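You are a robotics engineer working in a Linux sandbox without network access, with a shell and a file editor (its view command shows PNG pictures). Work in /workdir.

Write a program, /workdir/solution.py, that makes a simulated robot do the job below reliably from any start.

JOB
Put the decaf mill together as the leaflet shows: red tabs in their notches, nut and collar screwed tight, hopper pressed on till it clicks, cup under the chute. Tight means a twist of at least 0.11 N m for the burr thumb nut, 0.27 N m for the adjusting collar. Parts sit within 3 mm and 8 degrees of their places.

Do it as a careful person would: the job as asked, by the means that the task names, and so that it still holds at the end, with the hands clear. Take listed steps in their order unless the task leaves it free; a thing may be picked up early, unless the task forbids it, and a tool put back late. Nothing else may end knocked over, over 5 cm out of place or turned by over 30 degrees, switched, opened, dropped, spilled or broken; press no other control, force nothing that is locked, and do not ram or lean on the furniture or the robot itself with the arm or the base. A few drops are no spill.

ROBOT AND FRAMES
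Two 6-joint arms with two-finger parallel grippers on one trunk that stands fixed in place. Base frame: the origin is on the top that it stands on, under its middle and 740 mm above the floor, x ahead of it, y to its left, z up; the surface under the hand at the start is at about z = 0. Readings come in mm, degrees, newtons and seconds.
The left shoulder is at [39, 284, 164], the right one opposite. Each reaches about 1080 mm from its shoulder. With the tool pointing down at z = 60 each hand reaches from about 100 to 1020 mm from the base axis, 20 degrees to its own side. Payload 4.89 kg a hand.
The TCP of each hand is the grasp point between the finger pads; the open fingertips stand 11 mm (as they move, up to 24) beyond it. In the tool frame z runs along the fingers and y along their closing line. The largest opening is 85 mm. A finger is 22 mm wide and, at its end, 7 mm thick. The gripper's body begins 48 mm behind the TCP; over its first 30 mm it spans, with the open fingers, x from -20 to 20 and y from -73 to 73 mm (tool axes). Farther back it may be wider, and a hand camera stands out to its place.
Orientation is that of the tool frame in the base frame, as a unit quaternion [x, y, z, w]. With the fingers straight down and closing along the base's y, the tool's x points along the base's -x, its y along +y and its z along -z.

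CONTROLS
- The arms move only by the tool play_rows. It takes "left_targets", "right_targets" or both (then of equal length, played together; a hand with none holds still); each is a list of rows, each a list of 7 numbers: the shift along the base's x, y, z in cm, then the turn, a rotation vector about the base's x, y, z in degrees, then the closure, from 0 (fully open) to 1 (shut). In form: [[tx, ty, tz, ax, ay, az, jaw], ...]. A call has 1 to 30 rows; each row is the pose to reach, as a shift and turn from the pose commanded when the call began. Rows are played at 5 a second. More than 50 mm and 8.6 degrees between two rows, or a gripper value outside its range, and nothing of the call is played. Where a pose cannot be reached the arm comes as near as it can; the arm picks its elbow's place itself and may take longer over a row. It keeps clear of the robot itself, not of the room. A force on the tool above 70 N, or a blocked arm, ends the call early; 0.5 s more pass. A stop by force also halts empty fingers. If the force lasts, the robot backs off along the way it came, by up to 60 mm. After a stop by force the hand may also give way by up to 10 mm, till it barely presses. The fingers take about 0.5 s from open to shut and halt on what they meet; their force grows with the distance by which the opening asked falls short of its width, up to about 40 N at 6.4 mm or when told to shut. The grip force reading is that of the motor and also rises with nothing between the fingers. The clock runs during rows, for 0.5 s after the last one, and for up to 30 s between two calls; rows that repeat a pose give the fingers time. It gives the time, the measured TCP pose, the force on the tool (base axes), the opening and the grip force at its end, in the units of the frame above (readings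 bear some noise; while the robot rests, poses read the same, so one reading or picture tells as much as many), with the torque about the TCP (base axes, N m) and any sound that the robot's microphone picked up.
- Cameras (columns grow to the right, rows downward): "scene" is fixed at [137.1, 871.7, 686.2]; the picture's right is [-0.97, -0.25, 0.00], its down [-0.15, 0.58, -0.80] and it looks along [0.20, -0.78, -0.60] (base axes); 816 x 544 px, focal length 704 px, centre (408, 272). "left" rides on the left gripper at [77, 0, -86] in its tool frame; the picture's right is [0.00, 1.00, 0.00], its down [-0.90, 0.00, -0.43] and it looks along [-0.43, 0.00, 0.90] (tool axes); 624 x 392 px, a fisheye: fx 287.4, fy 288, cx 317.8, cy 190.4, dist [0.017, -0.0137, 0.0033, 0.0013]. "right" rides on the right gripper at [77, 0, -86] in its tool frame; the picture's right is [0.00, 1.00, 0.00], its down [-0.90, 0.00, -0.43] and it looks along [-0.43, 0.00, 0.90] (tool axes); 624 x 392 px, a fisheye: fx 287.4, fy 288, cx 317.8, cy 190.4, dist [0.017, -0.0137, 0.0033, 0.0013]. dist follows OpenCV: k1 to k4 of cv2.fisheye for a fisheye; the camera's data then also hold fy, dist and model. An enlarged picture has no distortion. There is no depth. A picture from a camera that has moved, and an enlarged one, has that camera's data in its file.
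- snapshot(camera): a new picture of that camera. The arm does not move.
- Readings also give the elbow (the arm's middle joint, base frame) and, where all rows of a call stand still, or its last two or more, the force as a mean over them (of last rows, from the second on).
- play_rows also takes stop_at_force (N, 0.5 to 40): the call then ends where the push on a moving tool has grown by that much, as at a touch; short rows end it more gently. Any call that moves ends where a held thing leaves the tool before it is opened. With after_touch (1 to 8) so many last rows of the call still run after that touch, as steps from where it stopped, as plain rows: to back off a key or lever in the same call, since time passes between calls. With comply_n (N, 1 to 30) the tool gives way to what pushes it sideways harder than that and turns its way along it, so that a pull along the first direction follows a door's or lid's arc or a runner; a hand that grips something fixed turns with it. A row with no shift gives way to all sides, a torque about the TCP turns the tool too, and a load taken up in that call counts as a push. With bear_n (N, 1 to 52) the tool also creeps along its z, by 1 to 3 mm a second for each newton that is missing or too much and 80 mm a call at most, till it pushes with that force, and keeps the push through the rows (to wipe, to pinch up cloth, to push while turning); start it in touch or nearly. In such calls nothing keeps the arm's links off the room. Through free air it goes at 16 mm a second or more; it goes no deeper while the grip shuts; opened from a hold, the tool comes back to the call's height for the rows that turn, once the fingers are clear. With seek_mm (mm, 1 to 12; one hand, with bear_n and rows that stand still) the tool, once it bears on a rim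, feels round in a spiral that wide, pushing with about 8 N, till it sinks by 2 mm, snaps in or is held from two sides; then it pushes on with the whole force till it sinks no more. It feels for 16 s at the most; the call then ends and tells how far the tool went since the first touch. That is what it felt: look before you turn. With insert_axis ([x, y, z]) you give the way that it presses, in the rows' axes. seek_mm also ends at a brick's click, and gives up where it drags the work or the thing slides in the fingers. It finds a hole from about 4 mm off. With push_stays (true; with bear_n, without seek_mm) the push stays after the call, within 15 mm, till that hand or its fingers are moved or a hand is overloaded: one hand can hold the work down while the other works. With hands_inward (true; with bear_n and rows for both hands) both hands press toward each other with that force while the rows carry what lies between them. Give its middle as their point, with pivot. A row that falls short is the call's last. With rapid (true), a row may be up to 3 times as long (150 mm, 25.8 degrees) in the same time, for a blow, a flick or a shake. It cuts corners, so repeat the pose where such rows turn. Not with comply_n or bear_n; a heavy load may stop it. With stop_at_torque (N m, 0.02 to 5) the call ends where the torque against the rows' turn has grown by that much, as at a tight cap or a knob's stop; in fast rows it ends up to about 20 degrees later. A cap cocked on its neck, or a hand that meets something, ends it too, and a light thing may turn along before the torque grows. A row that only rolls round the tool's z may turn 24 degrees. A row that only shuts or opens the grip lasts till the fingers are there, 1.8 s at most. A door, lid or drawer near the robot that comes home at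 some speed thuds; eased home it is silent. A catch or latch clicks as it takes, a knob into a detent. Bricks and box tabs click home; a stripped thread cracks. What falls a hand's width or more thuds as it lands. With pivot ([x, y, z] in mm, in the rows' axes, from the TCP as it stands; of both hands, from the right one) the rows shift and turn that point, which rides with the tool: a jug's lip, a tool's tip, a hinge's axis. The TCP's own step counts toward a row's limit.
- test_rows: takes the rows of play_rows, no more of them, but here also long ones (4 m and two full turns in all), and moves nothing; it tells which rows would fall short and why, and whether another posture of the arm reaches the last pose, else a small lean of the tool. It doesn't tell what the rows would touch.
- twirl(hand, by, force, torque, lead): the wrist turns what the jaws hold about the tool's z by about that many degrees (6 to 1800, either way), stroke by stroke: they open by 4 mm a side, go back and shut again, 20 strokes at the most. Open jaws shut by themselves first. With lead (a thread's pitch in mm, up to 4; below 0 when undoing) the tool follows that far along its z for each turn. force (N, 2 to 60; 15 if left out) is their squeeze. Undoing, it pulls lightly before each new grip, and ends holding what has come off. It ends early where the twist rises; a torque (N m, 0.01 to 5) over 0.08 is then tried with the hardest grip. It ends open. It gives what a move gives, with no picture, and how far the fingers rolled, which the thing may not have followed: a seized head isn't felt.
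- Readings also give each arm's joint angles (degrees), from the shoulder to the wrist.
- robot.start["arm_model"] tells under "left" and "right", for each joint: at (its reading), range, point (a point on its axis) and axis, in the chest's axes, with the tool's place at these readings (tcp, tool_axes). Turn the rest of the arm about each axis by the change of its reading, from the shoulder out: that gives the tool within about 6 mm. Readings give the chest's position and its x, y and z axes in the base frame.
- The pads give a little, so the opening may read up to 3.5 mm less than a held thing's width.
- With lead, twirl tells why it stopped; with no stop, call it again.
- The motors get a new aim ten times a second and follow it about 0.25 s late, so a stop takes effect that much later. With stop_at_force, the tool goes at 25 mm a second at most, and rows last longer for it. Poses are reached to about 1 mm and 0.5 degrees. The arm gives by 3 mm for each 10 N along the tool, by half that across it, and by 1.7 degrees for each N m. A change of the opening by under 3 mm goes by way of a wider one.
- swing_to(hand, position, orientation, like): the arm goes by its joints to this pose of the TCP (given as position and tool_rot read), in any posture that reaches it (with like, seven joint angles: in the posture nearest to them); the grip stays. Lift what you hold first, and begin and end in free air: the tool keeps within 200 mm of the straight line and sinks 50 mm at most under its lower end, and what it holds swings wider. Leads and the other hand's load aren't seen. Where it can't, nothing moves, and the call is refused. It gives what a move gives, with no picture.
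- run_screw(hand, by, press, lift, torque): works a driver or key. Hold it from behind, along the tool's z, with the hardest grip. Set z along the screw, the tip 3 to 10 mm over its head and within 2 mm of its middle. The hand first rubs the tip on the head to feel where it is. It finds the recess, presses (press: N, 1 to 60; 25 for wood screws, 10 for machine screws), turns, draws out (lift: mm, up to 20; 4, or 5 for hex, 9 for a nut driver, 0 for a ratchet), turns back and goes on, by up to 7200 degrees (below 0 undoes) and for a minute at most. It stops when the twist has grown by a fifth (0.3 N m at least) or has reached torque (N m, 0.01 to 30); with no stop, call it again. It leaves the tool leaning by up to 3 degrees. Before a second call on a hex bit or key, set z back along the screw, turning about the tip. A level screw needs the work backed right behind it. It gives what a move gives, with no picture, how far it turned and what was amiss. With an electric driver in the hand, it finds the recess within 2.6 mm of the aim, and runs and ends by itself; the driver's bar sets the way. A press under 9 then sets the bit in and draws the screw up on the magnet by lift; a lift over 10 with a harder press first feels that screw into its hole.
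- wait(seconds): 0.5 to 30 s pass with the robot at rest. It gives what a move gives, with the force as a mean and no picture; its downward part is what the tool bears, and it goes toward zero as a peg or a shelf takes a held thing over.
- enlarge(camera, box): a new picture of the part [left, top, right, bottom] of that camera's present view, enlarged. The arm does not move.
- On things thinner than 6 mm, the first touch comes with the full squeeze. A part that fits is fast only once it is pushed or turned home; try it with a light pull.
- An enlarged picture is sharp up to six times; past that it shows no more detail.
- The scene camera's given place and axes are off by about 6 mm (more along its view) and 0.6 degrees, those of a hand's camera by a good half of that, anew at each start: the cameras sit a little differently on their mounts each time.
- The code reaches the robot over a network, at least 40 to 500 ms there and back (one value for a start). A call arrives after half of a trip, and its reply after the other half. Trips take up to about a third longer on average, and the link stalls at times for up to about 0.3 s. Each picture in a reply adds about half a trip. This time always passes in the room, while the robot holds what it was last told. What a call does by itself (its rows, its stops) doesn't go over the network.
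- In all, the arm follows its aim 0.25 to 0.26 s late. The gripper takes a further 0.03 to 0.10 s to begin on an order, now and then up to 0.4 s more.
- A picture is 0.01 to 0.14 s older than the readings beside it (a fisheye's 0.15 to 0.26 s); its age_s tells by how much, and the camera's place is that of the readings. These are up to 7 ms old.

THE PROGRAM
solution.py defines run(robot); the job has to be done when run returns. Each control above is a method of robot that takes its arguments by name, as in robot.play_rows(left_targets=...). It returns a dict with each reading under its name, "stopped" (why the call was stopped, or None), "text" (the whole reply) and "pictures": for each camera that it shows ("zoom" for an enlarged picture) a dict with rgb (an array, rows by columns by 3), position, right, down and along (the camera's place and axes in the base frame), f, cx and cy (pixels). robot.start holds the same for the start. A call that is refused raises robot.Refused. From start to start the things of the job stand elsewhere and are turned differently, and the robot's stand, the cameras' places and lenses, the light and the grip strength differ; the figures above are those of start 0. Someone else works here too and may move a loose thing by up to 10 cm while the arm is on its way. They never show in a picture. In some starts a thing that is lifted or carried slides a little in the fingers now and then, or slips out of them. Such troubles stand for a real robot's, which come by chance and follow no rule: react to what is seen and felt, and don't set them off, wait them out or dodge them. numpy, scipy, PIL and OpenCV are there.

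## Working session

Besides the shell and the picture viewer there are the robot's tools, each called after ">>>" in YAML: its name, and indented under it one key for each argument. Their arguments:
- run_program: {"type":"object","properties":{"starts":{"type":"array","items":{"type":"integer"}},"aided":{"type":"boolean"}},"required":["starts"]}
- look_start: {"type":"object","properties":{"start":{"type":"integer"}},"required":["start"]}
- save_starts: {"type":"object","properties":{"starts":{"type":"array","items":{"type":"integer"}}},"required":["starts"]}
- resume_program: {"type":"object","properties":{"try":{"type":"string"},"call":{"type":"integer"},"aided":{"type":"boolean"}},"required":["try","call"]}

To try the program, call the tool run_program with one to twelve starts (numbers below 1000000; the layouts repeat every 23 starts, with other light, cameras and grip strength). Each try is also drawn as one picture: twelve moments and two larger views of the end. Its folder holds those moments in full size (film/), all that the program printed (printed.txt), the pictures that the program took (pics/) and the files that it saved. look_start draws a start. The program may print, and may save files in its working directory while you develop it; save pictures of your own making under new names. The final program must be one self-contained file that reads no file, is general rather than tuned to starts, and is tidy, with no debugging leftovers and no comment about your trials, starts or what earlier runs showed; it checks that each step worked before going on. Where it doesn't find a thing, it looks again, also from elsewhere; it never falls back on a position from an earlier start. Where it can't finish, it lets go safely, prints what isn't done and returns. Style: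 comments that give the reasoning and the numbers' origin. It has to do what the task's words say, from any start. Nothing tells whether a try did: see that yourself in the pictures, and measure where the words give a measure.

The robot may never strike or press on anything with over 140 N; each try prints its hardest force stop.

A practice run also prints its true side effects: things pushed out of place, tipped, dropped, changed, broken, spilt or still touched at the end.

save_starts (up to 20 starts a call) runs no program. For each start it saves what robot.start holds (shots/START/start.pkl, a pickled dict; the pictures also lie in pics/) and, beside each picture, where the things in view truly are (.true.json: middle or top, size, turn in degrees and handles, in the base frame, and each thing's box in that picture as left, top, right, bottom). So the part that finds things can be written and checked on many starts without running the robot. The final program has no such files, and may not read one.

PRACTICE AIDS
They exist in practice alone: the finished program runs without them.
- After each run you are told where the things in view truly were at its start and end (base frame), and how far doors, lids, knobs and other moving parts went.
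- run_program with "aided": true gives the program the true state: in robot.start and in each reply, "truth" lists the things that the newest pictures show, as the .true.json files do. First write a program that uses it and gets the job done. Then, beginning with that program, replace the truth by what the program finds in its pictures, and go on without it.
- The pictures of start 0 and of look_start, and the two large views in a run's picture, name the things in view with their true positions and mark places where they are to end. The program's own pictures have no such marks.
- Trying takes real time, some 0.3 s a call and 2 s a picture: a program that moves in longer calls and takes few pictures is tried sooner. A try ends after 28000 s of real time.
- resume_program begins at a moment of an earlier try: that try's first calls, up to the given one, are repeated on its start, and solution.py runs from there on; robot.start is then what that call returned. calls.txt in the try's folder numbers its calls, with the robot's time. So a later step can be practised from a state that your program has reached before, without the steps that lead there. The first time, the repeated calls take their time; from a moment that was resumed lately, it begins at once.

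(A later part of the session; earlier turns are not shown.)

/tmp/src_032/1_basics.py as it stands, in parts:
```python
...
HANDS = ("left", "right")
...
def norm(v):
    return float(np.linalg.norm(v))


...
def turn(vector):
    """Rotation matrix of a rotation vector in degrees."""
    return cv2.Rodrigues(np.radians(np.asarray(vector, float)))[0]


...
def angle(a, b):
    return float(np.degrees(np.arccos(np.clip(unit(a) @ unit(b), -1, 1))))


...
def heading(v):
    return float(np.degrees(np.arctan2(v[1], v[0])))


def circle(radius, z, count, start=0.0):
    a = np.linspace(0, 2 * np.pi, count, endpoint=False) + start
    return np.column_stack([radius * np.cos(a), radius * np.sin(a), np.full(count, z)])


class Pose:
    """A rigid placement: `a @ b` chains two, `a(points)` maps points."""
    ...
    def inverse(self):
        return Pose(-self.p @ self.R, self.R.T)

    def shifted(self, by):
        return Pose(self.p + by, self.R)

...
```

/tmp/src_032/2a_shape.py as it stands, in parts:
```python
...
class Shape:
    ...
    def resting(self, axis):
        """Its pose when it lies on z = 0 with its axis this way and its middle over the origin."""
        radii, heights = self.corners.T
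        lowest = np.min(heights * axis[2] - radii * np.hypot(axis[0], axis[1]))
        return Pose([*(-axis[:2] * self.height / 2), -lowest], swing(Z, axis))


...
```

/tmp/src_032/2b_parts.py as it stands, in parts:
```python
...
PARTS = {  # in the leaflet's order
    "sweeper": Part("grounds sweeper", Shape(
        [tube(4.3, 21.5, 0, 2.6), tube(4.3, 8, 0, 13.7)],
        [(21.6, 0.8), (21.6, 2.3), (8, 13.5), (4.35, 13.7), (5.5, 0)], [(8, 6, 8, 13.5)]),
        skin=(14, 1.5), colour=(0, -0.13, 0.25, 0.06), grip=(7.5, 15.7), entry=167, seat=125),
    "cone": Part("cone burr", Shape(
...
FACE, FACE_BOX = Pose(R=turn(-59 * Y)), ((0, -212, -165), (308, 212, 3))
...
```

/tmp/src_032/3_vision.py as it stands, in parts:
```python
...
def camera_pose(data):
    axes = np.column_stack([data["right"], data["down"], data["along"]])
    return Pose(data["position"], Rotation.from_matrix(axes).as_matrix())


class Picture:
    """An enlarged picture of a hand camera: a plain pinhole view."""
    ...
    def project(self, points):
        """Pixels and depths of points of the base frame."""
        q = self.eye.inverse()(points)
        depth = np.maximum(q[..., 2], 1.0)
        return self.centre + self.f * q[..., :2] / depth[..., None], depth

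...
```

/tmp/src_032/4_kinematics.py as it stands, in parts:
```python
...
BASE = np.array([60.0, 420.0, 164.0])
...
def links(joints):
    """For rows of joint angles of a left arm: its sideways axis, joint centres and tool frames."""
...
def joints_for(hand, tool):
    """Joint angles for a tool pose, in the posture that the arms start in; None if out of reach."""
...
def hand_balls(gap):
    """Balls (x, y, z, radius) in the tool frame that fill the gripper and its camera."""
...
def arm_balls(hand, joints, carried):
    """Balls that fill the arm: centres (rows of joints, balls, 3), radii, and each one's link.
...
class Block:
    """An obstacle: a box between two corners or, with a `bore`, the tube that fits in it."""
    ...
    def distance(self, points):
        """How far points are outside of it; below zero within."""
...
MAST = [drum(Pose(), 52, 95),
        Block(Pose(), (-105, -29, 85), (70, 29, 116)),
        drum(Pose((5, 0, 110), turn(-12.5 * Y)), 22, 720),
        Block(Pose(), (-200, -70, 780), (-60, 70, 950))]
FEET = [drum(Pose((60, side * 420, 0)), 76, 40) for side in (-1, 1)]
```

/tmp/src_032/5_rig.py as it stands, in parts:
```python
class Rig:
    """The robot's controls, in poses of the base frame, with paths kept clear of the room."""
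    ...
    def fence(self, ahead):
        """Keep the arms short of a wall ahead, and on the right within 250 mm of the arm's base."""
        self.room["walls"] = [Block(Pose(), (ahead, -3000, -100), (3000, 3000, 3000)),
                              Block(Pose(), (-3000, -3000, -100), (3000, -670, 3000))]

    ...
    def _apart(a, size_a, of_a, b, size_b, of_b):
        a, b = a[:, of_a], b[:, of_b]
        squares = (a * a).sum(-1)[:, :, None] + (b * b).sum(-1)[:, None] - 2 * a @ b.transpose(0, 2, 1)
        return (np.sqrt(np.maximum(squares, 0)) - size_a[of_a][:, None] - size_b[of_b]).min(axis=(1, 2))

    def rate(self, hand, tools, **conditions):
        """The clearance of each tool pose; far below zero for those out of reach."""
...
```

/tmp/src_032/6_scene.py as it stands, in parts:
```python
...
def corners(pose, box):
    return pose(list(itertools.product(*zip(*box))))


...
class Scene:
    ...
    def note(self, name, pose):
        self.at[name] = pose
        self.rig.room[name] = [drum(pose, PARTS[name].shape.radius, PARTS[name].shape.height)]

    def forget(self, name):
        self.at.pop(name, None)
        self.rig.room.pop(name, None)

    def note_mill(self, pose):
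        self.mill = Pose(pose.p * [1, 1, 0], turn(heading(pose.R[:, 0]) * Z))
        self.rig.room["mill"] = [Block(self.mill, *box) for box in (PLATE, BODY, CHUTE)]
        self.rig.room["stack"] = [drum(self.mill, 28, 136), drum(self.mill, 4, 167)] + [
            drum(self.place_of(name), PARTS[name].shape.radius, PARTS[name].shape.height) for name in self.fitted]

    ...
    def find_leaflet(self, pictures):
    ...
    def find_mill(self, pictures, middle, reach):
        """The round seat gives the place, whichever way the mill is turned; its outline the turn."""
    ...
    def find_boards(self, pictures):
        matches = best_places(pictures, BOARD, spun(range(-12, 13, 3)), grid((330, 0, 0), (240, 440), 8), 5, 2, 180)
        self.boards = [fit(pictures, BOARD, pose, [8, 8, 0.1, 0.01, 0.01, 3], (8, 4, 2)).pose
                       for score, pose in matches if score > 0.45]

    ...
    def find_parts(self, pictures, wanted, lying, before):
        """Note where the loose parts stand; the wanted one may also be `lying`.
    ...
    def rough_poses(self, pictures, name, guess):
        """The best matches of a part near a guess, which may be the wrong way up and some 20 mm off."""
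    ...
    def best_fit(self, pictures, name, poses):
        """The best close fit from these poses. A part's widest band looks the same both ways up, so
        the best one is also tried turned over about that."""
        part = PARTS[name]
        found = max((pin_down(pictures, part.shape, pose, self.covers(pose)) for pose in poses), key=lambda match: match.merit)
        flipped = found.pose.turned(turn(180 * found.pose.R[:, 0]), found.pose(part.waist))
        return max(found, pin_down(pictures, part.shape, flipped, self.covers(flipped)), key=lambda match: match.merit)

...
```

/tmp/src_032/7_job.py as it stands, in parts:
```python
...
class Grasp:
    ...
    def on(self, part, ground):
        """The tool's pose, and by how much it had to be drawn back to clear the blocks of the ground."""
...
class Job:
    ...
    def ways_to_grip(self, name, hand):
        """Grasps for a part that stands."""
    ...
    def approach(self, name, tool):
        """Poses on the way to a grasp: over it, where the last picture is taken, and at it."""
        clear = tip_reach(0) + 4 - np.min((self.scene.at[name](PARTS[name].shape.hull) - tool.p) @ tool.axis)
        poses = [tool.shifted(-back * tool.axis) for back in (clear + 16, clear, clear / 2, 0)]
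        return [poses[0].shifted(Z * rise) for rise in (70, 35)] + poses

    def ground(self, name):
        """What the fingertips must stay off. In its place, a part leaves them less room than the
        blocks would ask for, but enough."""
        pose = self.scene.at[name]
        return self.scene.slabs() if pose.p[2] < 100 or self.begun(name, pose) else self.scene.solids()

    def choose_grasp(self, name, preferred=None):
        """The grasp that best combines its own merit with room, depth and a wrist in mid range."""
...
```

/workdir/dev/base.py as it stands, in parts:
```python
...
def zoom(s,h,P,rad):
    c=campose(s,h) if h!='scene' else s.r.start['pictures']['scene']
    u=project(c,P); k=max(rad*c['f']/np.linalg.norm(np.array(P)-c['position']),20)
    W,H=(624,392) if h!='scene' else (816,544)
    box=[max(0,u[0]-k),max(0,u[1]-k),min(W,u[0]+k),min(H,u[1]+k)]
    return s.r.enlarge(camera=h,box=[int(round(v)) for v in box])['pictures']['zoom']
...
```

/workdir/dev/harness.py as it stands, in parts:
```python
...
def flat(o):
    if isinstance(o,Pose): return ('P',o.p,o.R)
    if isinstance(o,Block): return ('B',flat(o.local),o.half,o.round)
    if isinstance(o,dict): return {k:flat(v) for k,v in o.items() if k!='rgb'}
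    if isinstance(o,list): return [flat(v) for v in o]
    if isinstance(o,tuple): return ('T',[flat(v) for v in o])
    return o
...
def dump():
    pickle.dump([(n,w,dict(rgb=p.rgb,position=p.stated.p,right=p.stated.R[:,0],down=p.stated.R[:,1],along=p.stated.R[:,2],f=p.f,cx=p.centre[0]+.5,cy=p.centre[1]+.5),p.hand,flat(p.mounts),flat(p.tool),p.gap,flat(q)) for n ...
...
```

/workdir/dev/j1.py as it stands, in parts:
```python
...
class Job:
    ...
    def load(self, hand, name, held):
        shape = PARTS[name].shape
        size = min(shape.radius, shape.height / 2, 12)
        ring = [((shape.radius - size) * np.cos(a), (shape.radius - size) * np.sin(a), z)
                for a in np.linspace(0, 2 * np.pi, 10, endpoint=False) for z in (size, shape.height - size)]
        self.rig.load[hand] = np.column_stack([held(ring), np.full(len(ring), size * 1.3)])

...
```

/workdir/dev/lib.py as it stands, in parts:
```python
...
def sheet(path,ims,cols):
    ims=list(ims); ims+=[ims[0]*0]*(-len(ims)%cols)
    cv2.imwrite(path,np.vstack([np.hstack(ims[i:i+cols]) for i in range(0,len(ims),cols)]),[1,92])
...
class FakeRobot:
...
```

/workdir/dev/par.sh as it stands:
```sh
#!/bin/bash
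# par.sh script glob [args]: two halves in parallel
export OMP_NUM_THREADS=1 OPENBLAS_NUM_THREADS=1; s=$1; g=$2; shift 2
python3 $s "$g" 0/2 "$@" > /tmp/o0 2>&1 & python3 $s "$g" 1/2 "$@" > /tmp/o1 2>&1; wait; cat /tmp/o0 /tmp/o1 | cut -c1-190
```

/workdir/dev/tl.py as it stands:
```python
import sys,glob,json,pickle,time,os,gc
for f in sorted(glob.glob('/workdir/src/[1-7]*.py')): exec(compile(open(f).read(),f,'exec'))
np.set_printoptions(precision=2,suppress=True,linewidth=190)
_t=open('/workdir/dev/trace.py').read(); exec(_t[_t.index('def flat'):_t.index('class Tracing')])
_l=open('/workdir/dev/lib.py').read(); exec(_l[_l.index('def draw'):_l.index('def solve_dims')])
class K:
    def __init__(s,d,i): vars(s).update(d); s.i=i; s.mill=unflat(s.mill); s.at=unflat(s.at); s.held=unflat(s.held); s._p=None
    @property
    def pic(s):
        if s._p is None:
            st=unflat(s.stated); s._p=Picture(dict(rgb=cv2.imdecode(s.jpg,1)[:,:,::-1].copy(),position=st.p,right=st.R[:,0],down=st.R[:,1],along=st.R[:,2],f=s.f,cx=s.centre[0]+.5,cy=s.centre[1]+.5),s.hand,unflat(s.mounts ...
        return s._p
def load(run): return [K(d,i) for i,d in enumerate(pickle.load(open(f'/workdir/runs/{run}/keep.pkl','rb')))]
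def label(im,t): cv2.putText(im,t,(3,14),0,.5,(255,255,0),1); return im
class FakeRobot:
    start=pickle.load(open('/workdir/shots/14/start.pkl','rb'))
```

View /workdir/view/a.jpg

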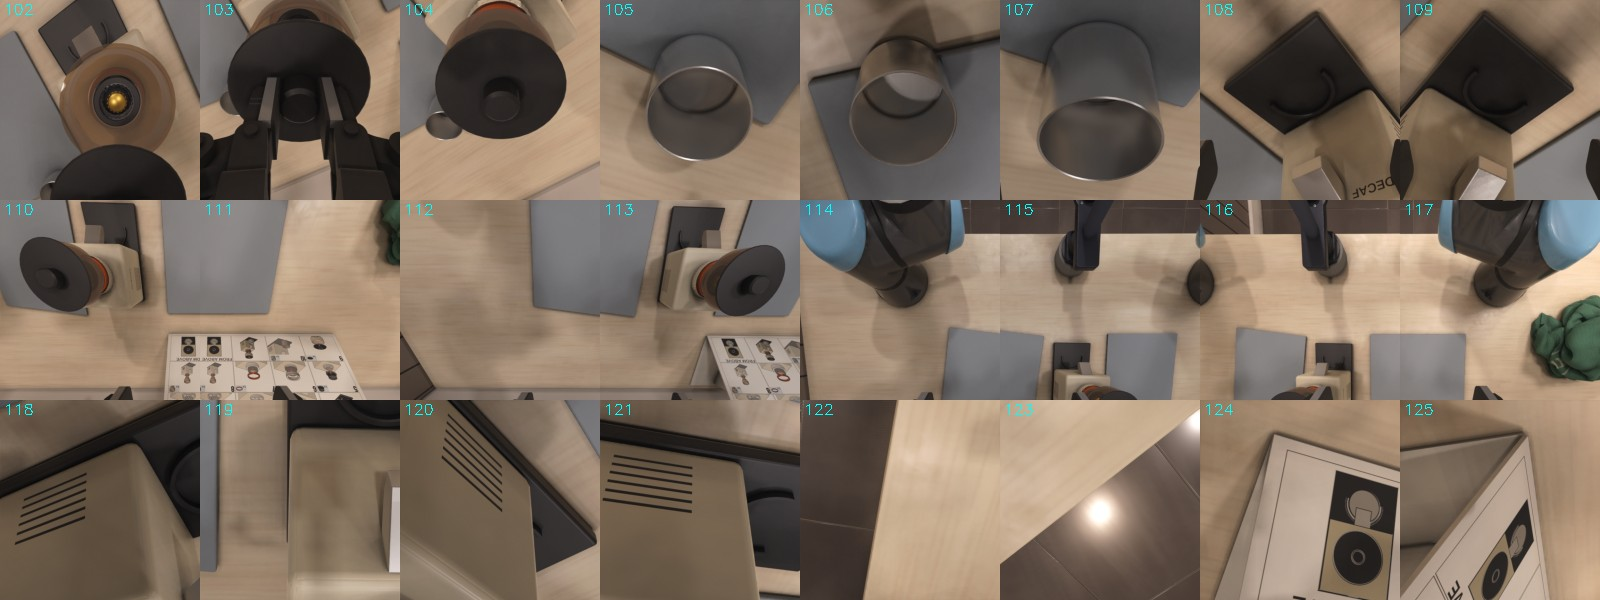

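```bash
cd /workdir; cat > dev/tp.py <<'E'
# pictures of a tidy run
exec(open('/workdir/dev/st.py').read().split("if __name__")[0])
def tidy_pics(run,idx,hand='right'):
    fs=sorted(glob.glob(f'/workdir/runs/{run}/pics/*zoom.json'),key=lambda f:int(os.path.basename(f).split('_')[0])); rig=Rig(FakeRobot()); out=[]
    for k in idx:
        d=json.load(open(fs[k])); d['rgb']=cv2.imread(fs[k][:-4]+'png')[:,:,::-1].copy()
        out.append(Picture(d,hand,rig.mounts,camera_pose(d)@rig.camera[hand].inverse(),85))
    return out
def why_tool(job,g,tool,ignore):
    rig=job.rig; hand=g.hand; q=joints_for(hand,tool)
    if q is None: return 'unreachable'
    c,r,l=arm_balls(hand,q,hand_balls(g.opening)); out={}
    out['self']=rig._apart(c,r,l>=3,c,r+rig.SHY,l<=1)[0]; out['self2']=rig._apart(c,r,l==4,c,r,l==2)[0]
    out['floor']=(c[:,:,2]-r-np.where(r>8,8,-15))[:,l>1].min()
    for n,bs in [(f'mast{i}',[m]) for i,m in enumerate(MAST)]+[('feet',FEET)]+list(rig.room.items()):
        if n not in ignore: out[n]=min((k.distance(c[:,l>0])-r[l>0]).min() for k in bs)
    side,_,_,palm=links(q)[:4]; out['steer']=(np.sum((palm-BASE)*np.cross(side,Z),axis=1)-70)[0]
    return {k:round(float(v)) for k,v in out.items() if v<8}
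E
cat > /tmp/m1.py <<'E'
exec(open('/workdir/dev/tp.py').read())
job=Job(FakeRobot()); sc=job.scene; sv=tidy_pics('032_start2304',range(27,35))
sc.find_leaflet(sv); sc.find_mill(sv,(330,0,0),(300,420)); sc.find_boards(sv); print(sc.mill.p,heading(sc.mill.R[:,0]))
for p in sv[:2]+sv[6:]: p.hand='left'
sc.find_parts(sv,'sweeper',False,[]); print({n:p.p for n,p in sc.at.items()})
ps=tidy_pics('032_start2304',(35,36)); f=sc.best_fit(ps,'sweeper',sc.rough_poses(ps,'sweeper',sc.at['sweeper'])); print(f.pose.p,f.support,norm(f.pose.p[:2]))
pose=Pose(f.pose.p*[1,1,0]); sc.note('sweeper',pose)
pickle.dump(flat(dict(mill=sc.mill,at=sc.at,boards=sc.boards,leaflet=sc.leaflet,room=job.rig.room)),open('/tmp/m1.pkl','wb'))
res=[]
for h in HANDS:
  for g in job.ways_to_grip('sweeper',h):
    tool,back=g.on(pose,job.ground('sweeper')); T=job.approach('sweeper',tool)+[tool.shifted(45*Z),tool.shifted(90*Z)]
    room=job.rig.rate(h,T,carried=hand_balls(g.opening),partner=False,floor=-15,ignore=('sweeper',))
    res.append((room[:6].min(),room,g,tool,T,back))
res.sort(key=lambda r:-r[0])
for m,room,g,tool,T,back in res[:10]: print(g.hand,'lean %.0f head %.0f back %.1f'%(angle(tool.axis,-Z),heading(tool.axis),back),room.round(),why_tool(job,g,T[room.argmin()],('sweeper',)))
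ims=[]
for p in tidy_pics('032_start2304',(35,36,32,33)):
    im=p.rgb[:,:,::-1].copy()
    for pts,c in ((circle(52,0,200),(0,255,0)),(circle(52,95,200),(0,255,255)),(circle(45,0,200),(255,0,255)),(corners(Pose(),((-105,-29,85),(70,29,116))),(0,0,255))):
        for u in p.project(pts)[0]:
            if abs(u).max()<2000: cv2.circle(im,tuple(u.astype(int)),2,c,-1)
    ims.append(im)
sheet('/workdir/view/a.jpg',ims,2)
E
python3 /tmp/m1.py
```

```text
[500.52 -16.28  -0.  ] 8.35865621462002
{'seal': array([ 482., -140.,    0.]), 'collar': array([264., 158.,   0.]), 'ring': array([410., 144.,   0.]), 'lid': array([ 296., -356.,    0.]), 'cone': array([390., 292.,   0.]), 'nut': array([228., -82.,   0.]), 'cup': array([302., -42.,   0.]), 'hopper': array([ 430., -288.,    8.]), 'sweeper': array([ 60., -38.,   0.])}
[ 61.64 -33.53   3.66] 0.49678495506377296 70.16605888923641
right lean 42 head 150 back 0.0 [ 7.  8. 27. 17. 13.  9.  3. -7.] {'mast1': -7}
right lean 42 head 150 back 0.0 [ 7.  8. 27. 17. 13.  9.  3. -7.] {'mast1': -7}
left lean 42 head 150 back 0.0 [ 7.  8. 27. 17. 13.  9.  3. -7.] {'mast1': -7}
left lean 42 head 150 back 0.0 [ 7.  8. 27. 17. 13.  9.  3. -7.] {'mast1': -7}
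left lean 42 head 135 back 0.0 [ 9. 10. 23. 13.  9.  5.  5. -5.] {'mast1': -5}
left lean 42 head 135 back 0.0 [ 9. 10. 23. 13.  9.  5.  5. -5.] {'mast1': -5}
right lean 42 head 135 back 0.0 [ 9. 10. 23. 13.  9.  5.  5. -5.] {'mast1': -5}
right lean 42 head 135 back 0.0 [ 9. 10. 23. 13.  9.  5.  5. -5.] {'mast1': -5}
right lean 42 head 165 back 0.0 [ 4.  6. 24. 14. 10.  5. -0. -9.] {'mast1': -9}
right lean 42 head 165 back 0.0 [ 4.  6. 24. 14. 10.  5. -0. -9.] {'mast1': -9}
```

View /workdir/view/a.jpg

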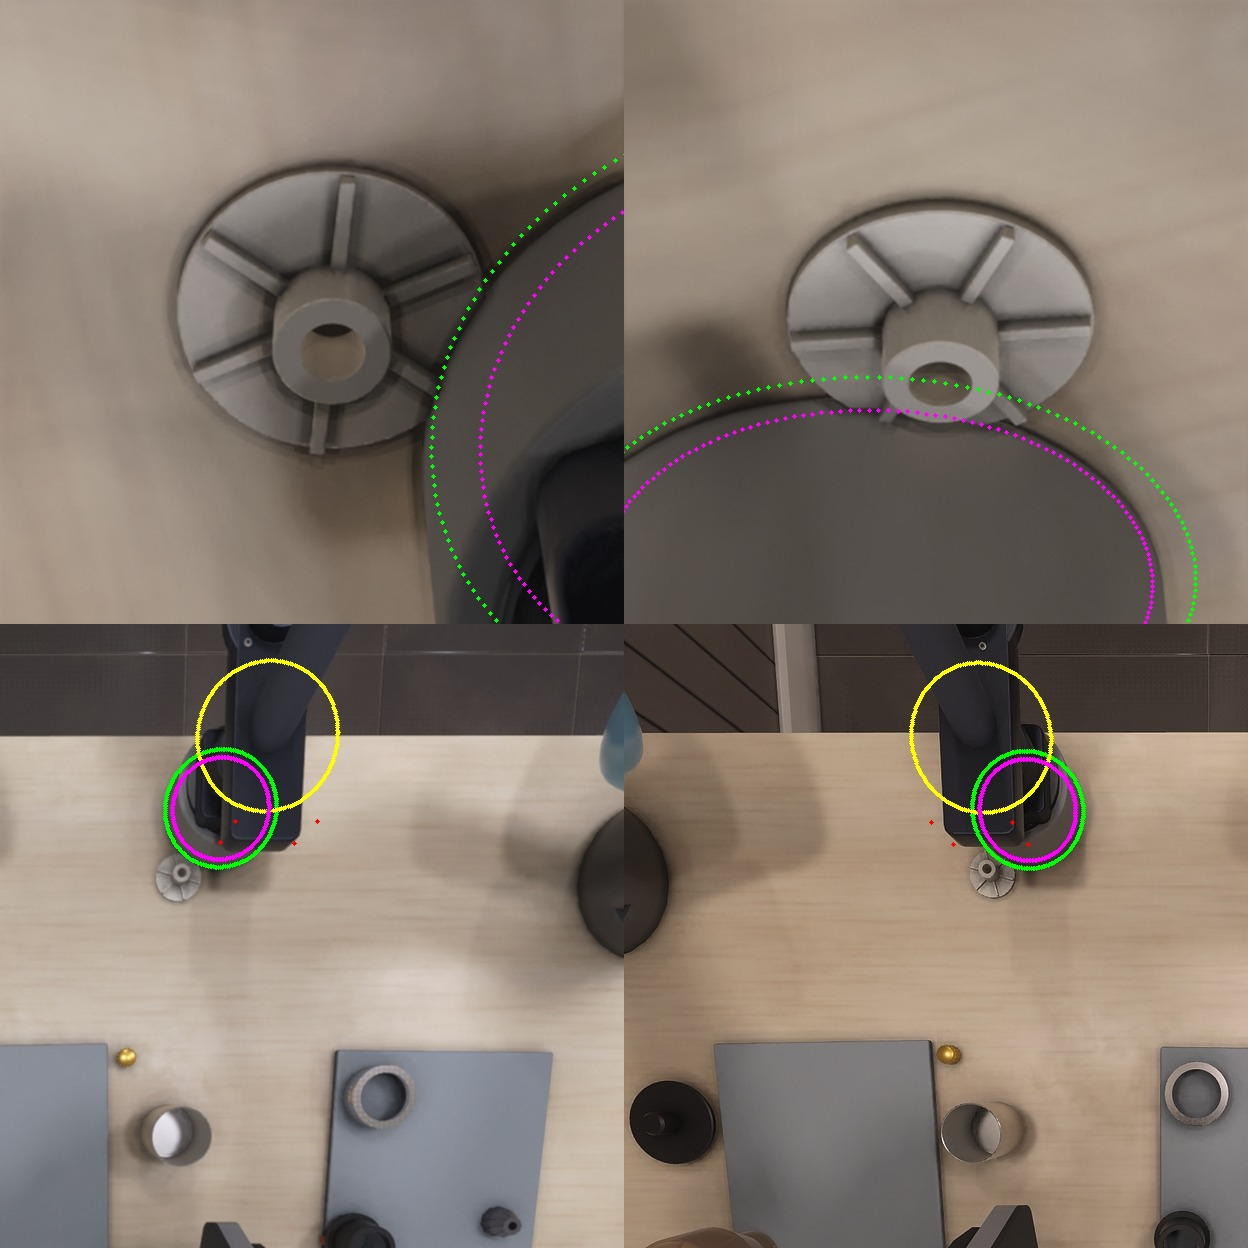

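```bash
cd /workdir; cat > dev/reach.py <<'E'
# which parts that rest against something can be gripped?  reach.py x k/n
exec(open('/workdir/dev/tp.py').read())
if os.environ.get('OLD'):
    for f in sorted(glob.glob(os.environ['OLD']+'/[5-7]*.py')): exec(open(f).read())
i,n=map(int,sys.argv[2].split('/'))
job=Job(FakeRobot()); sc=job.scene; rig=job.rig; rig.floor=95
sc.note_mill(Pose((358,2,0),turn(178*Z))); sc.leaflet=Pose((520,330,0)); rig.room['leaflet']=[Block(sc.leaflet@FACE,*FACE_BOX)]; rig.fence(725); sc.boards=[]
Job.cup_route=lambda *a:(0,)
def dirn(b): return np.array([np.cos(np.radians(b)),np.sin(np.radians(b)),0])
spots=[(f'mast{b}',48*dirn(b),dirn(b)) for b in (0,-30,60,-90,120)]+[(f'foot{b}',np.array([60,-420,0])+74*dirn(b),dirn(b)) for b in (-30,0,45,90,130)]+[('easel',np.array([520,250,0]),-X),('wall',np.array([725,-200,0]),-X),('rwall',np.array([400,-680,0]),Y),
 ('side',sc.mill((0,54.3,0)),sc.mill.R[:,1]),('back',sc.mill((-60,0,0)),-sc.mill.R[:,0]),('chute',sc.mill((54,0,14)),sc.mill.R[:,0])]
cases=[('sweeper',0),('sweeper',180),('cone',0),('nut',0),('nut',90),('ring',0),('ring',100),('collar',0),('collar',180),('seal',0),('hopper',0),('hopper',70),('lid',0),('cup',0),('cup',90)]
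if i==0: print(' '*8,*[f'{a[:4]}{b:<3}' for a,b in cases])
for tag,p,nrm in spots[i::n]:
    out=[]
    for name,t in cases:
        part=PARTS[name]; ax=turn(t*0.999*nrm)@Z; pose=part.shape.resting(ax); pose=pose.shifted(p+nrm*(0.5-np.min(pose(part.shape.hull)@nrm))); sc.note(name,pose)
        try: g=job.choose_grasp(name); out.append(f'{g.hand[0]}{angle((pose@g.local).axis,-Z):3.0f}   ')
        except Trouble: out.append('  -    ')
        sc.forget(name)
    print(f'{tag:8}',*out,flush=True)
E
time dev/par.sh dev/reach.py x
```

```text
         swee0   swee180 cone0   nut0   nut90  ring0   ring100 coll0   coll180 seal0   hopp0   hopp70  lid0   cup0   cup90 
mast0      -       -       -       -       -       -       -     l 28    l 36    l 28    l  0      -     l 42    l 18    l 27   
mast60   l 14    r 56    r 42      -     r 46    l 14    l 15    l 14    r 56    l 14    l  0      -     l  0    l 18    l 15   
mast120  l 28    r 46    l 28      -     l 46    l 14    l 15    l 14    r 56    l 14    l 14      -     l 14    l 18    l 27   
foot0    l 42    l 36    l 42      -     r 56    l 28    l 27    l 28    r 56    l 28    l 28      -     r 42    l 30    l 27   
foot90   l 28    l 36      -       -     r 56    l 28    l 27    l 28    r 56    l 28    l 28      -     r 42    l 30    l 27   
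easel    l  0    l 46    l  0    l  0    l 27    l  0    l  0    l  0    l 36    l  0    l  0    l 27    l  0    l 18    l  0   
rwall    r 42      -       -       -       -     r 42    r 27    r 28    r 56    r 42    r 28      -     r 28    r 30    r 27   
back     r 42    r 46    r 42    r 42    l 36    r 28    l 27    r 28    r 36    r 28    r  0      -     r 14    r 18    l 36   
mast-30    -     r 46      -       -       -     r 28    l 27    r 28    r 56    r 42    r 14      -     r 14    r 18    l 27   
mast-90  r 14    l 46    r 14      -     l 46    r  0    l 27    r 14    l 36    r 14    r  0      -     r  0    l 30    l 36   
foot-30  r 42      -       -       -     r 56      -     r 56      -     r 56      -       -       -     r 42      -       -    
foot45   l 28    l 46    l 42      -     r 56    l 28    l 27    l 28    r 56    l 28    l 28      -     r 42    l 30    l 27   
foot130  l 28    l 36      -       -     r 56    l 28    l 27    l 28    r 56    l 28    l 28      -     l 28    l 30    l 27   
wall     r 28    r 46    r 42      -     r 36    r 28    r 27    r 28    r 36    r 28    r 28      -     r 14    r 30    r 27   
side     r 28    r 46    r 42    r 42    r 36    r 14    r 15    r 28    r 56    r 28    r  0      -     r 14    r 18    r 15   
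chute      -     l 46    l 28    l 42      -     l 28    r 27    l 28    l 46    l 28    l  0      -     l 14    l 18    r 27   
real	1m14.187s
user	2m23.711s
sys	0m0.050s
```

```bash
cd /workdir; ls; ls src dev; wc -l src/*; cat src/0_header* src/1_basics*
```

```text
__pycache__
dev
pics
runs
shots
solution.py
src
src_v1
start0
view
dev:
base.py
build.sh
c1.py
c2.py
c3.py
c4.py
c5.py
c6.py
c7.py
cov.py
d0.py
d1.py
d2.py
d3.py
d4.py
d5.py
d6.py
d7.py
drop.py
drop2.py
e0.py
e1.py
e2.py
e3.py
e4.py
e5.py
e6.py
e7.py
e8.py
ev.sh
ex
ex.py
g1.py
g2.py
h1.py
h2.py
harness.py
ho.py
ih.py
j1.py
k1.py
layouts0.pkl
layouts1.pkl
lib.py
lm.py
m1.py
m14.pkl
m2.py
m3.py
mem.py
mkex.py
mktones.py
mounts020.pkl
ortho.py
p1.py
p2.py
p3.py
p4.py
par.sh
prof.py
pt.py
r1.py
r2.py
r3.py
reach.py
rec.py
s1.py
sheet.py
sl.sh
slips.py
solution_032.py
st.py
sub.py
sum.py
sv.py
sv2.py
sx.py
t1.py
t2.py
t3.py
t4.py
t5.py
t6.py
tile.py
tl.py
tones.pkl
tp.py
trace.py
vx.py

src:
0_header.py
1_basics.py
2a_shape.py
2b_parts.py
3_vision.py
3b_search.py
4_kinematics.py
5_rig.py
6_scene.py
7_job.py
    10 src/0_header.py
   107 src/1_basics.py
   101 src/2a_shape.py
   101 src/2b_parts.py
   195 src/3_vision.py
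   101 src/3b_search.py
   137 src/4_kinematics.py
   317 src/5_rig.py
   473 src/6_scene.py
   528 src/7_job.py
  2070 total
"""Puts the decaf mill together in the leaflet's order: grounds sweeper, cone burr, thumb nut, ring
burr, collar, seal, hopper, lid and cup.

The hand cameras find all things by their edges. Those are known, so two pictures place a part
to half a millimetre, once the cameras' mounts have been measured on the mill itself. The rest
is by touch and ear: how deep a part sinks, the twist of a thread, the hopper's click.

Lengths are in mm, angles in degrees, forces in newtons.
"""

import contextlib
import itertools
import re

import cv2
import numpy as np
from scipy.spatial.transform import Rotation

HANDS = ("left", "right")
X, Y, Z = np.eye(3)
DOWN = np.diag([-1.0, 1.0, -1.0])  # fingers down, closing along y, camera on the robot's side


class Trouble(Exception):
    """A step did not work out. The message says what was seen or felt."""


class NoWay(Trouble):
    """No clear path was found; nothing has moved."""


class Crowded(Trouble):
    """There is no room for a hand round a part."""


class Unseen(Trouble):
    """A search from all sides has not found a thing."""


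def other(hand):
    return HANDS[hand == "left"]


def norm(v):
    return float(np.linalg.norm(v))


def unit(v):
    return np.asarray(v, float) / (np.linalg.norm(v, axis=-1, keepdims=True) + 1e-12)


def turn(vector):
    """Rotation matrix of a rotation vector in degrees."""
    return cv2.Rodrigues(np.radians(np.asarray(vector, float)))[0]


def turn_of(matrix):
    """Rotation vector, in degrees, of a rotation matrix."""
    return Rotation.from_matrix(matrix).as_rotvec(degrees=True)


def swing(a, b):
    """The shortest rotation that takes direction a to direction b."""
    a, b = unit(a), unit(b)
    axis = np.cross(a, b)
    if norm(axis) < 1e-9:
        return np.eye(3) if a @ b > 0 else turn(180 * unit(np.cross(a, [0.3, 0.5, 0.8])))
    return turn(unit(axis) * np.degrees(np.arctan2(norm(axis), a @ b)))


def angle(a, b):
    return float(np.degrees(np.arccos(np.clip(unit(a) @ unit(b), -1, 1))))


def wrap(degrees, period=360):
    return (degrees + period / 2) % period - period / 2


def heading(v):
    return float(np.degrees(np.arctan2(v[1], v[0])))


def circle(radius, z, count, start=0.0):
    a = np.linspace(0, 2 * np.pi, count, endpoint=False) + start
    return np.column_stack([radius * np.cos(a), radius * np.sin(a), np.full(count, z)])


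class Pose:
    """A rigid placement: `a @ b` chains two, `a(points)` maps points."""

    def __init__(self, p=(0, 0, 0), R=None):
        self.p = np.array(p, float)
        self.R = np.eye(3) if R is None else np.array(R, float)

    def __matmul__(self, inner):
        return Pose(self(inner.p), self.R @ inner.R)

    def __call__(self, points):
        return np.asarray(points, float) @ self.R.T + self.p

    def inverse(self):
        return Pose(-self.p @ self.R, self.R.T)

    def shifted(self, by):
        return Pose(self.p + by, self.R)

    def turned(self, rotation, about):
        return Pose(about + rotation @ (self.p - about), rotation @ self.R)

    def toward(self, goal, share):
        return Pose(self.p + share * (goal.p - self.p), turn(share * turn_of(goal.R @ self.R.T)) @ self.R)

    @property
    def axis(self):
        return self.R[:, 2]
```

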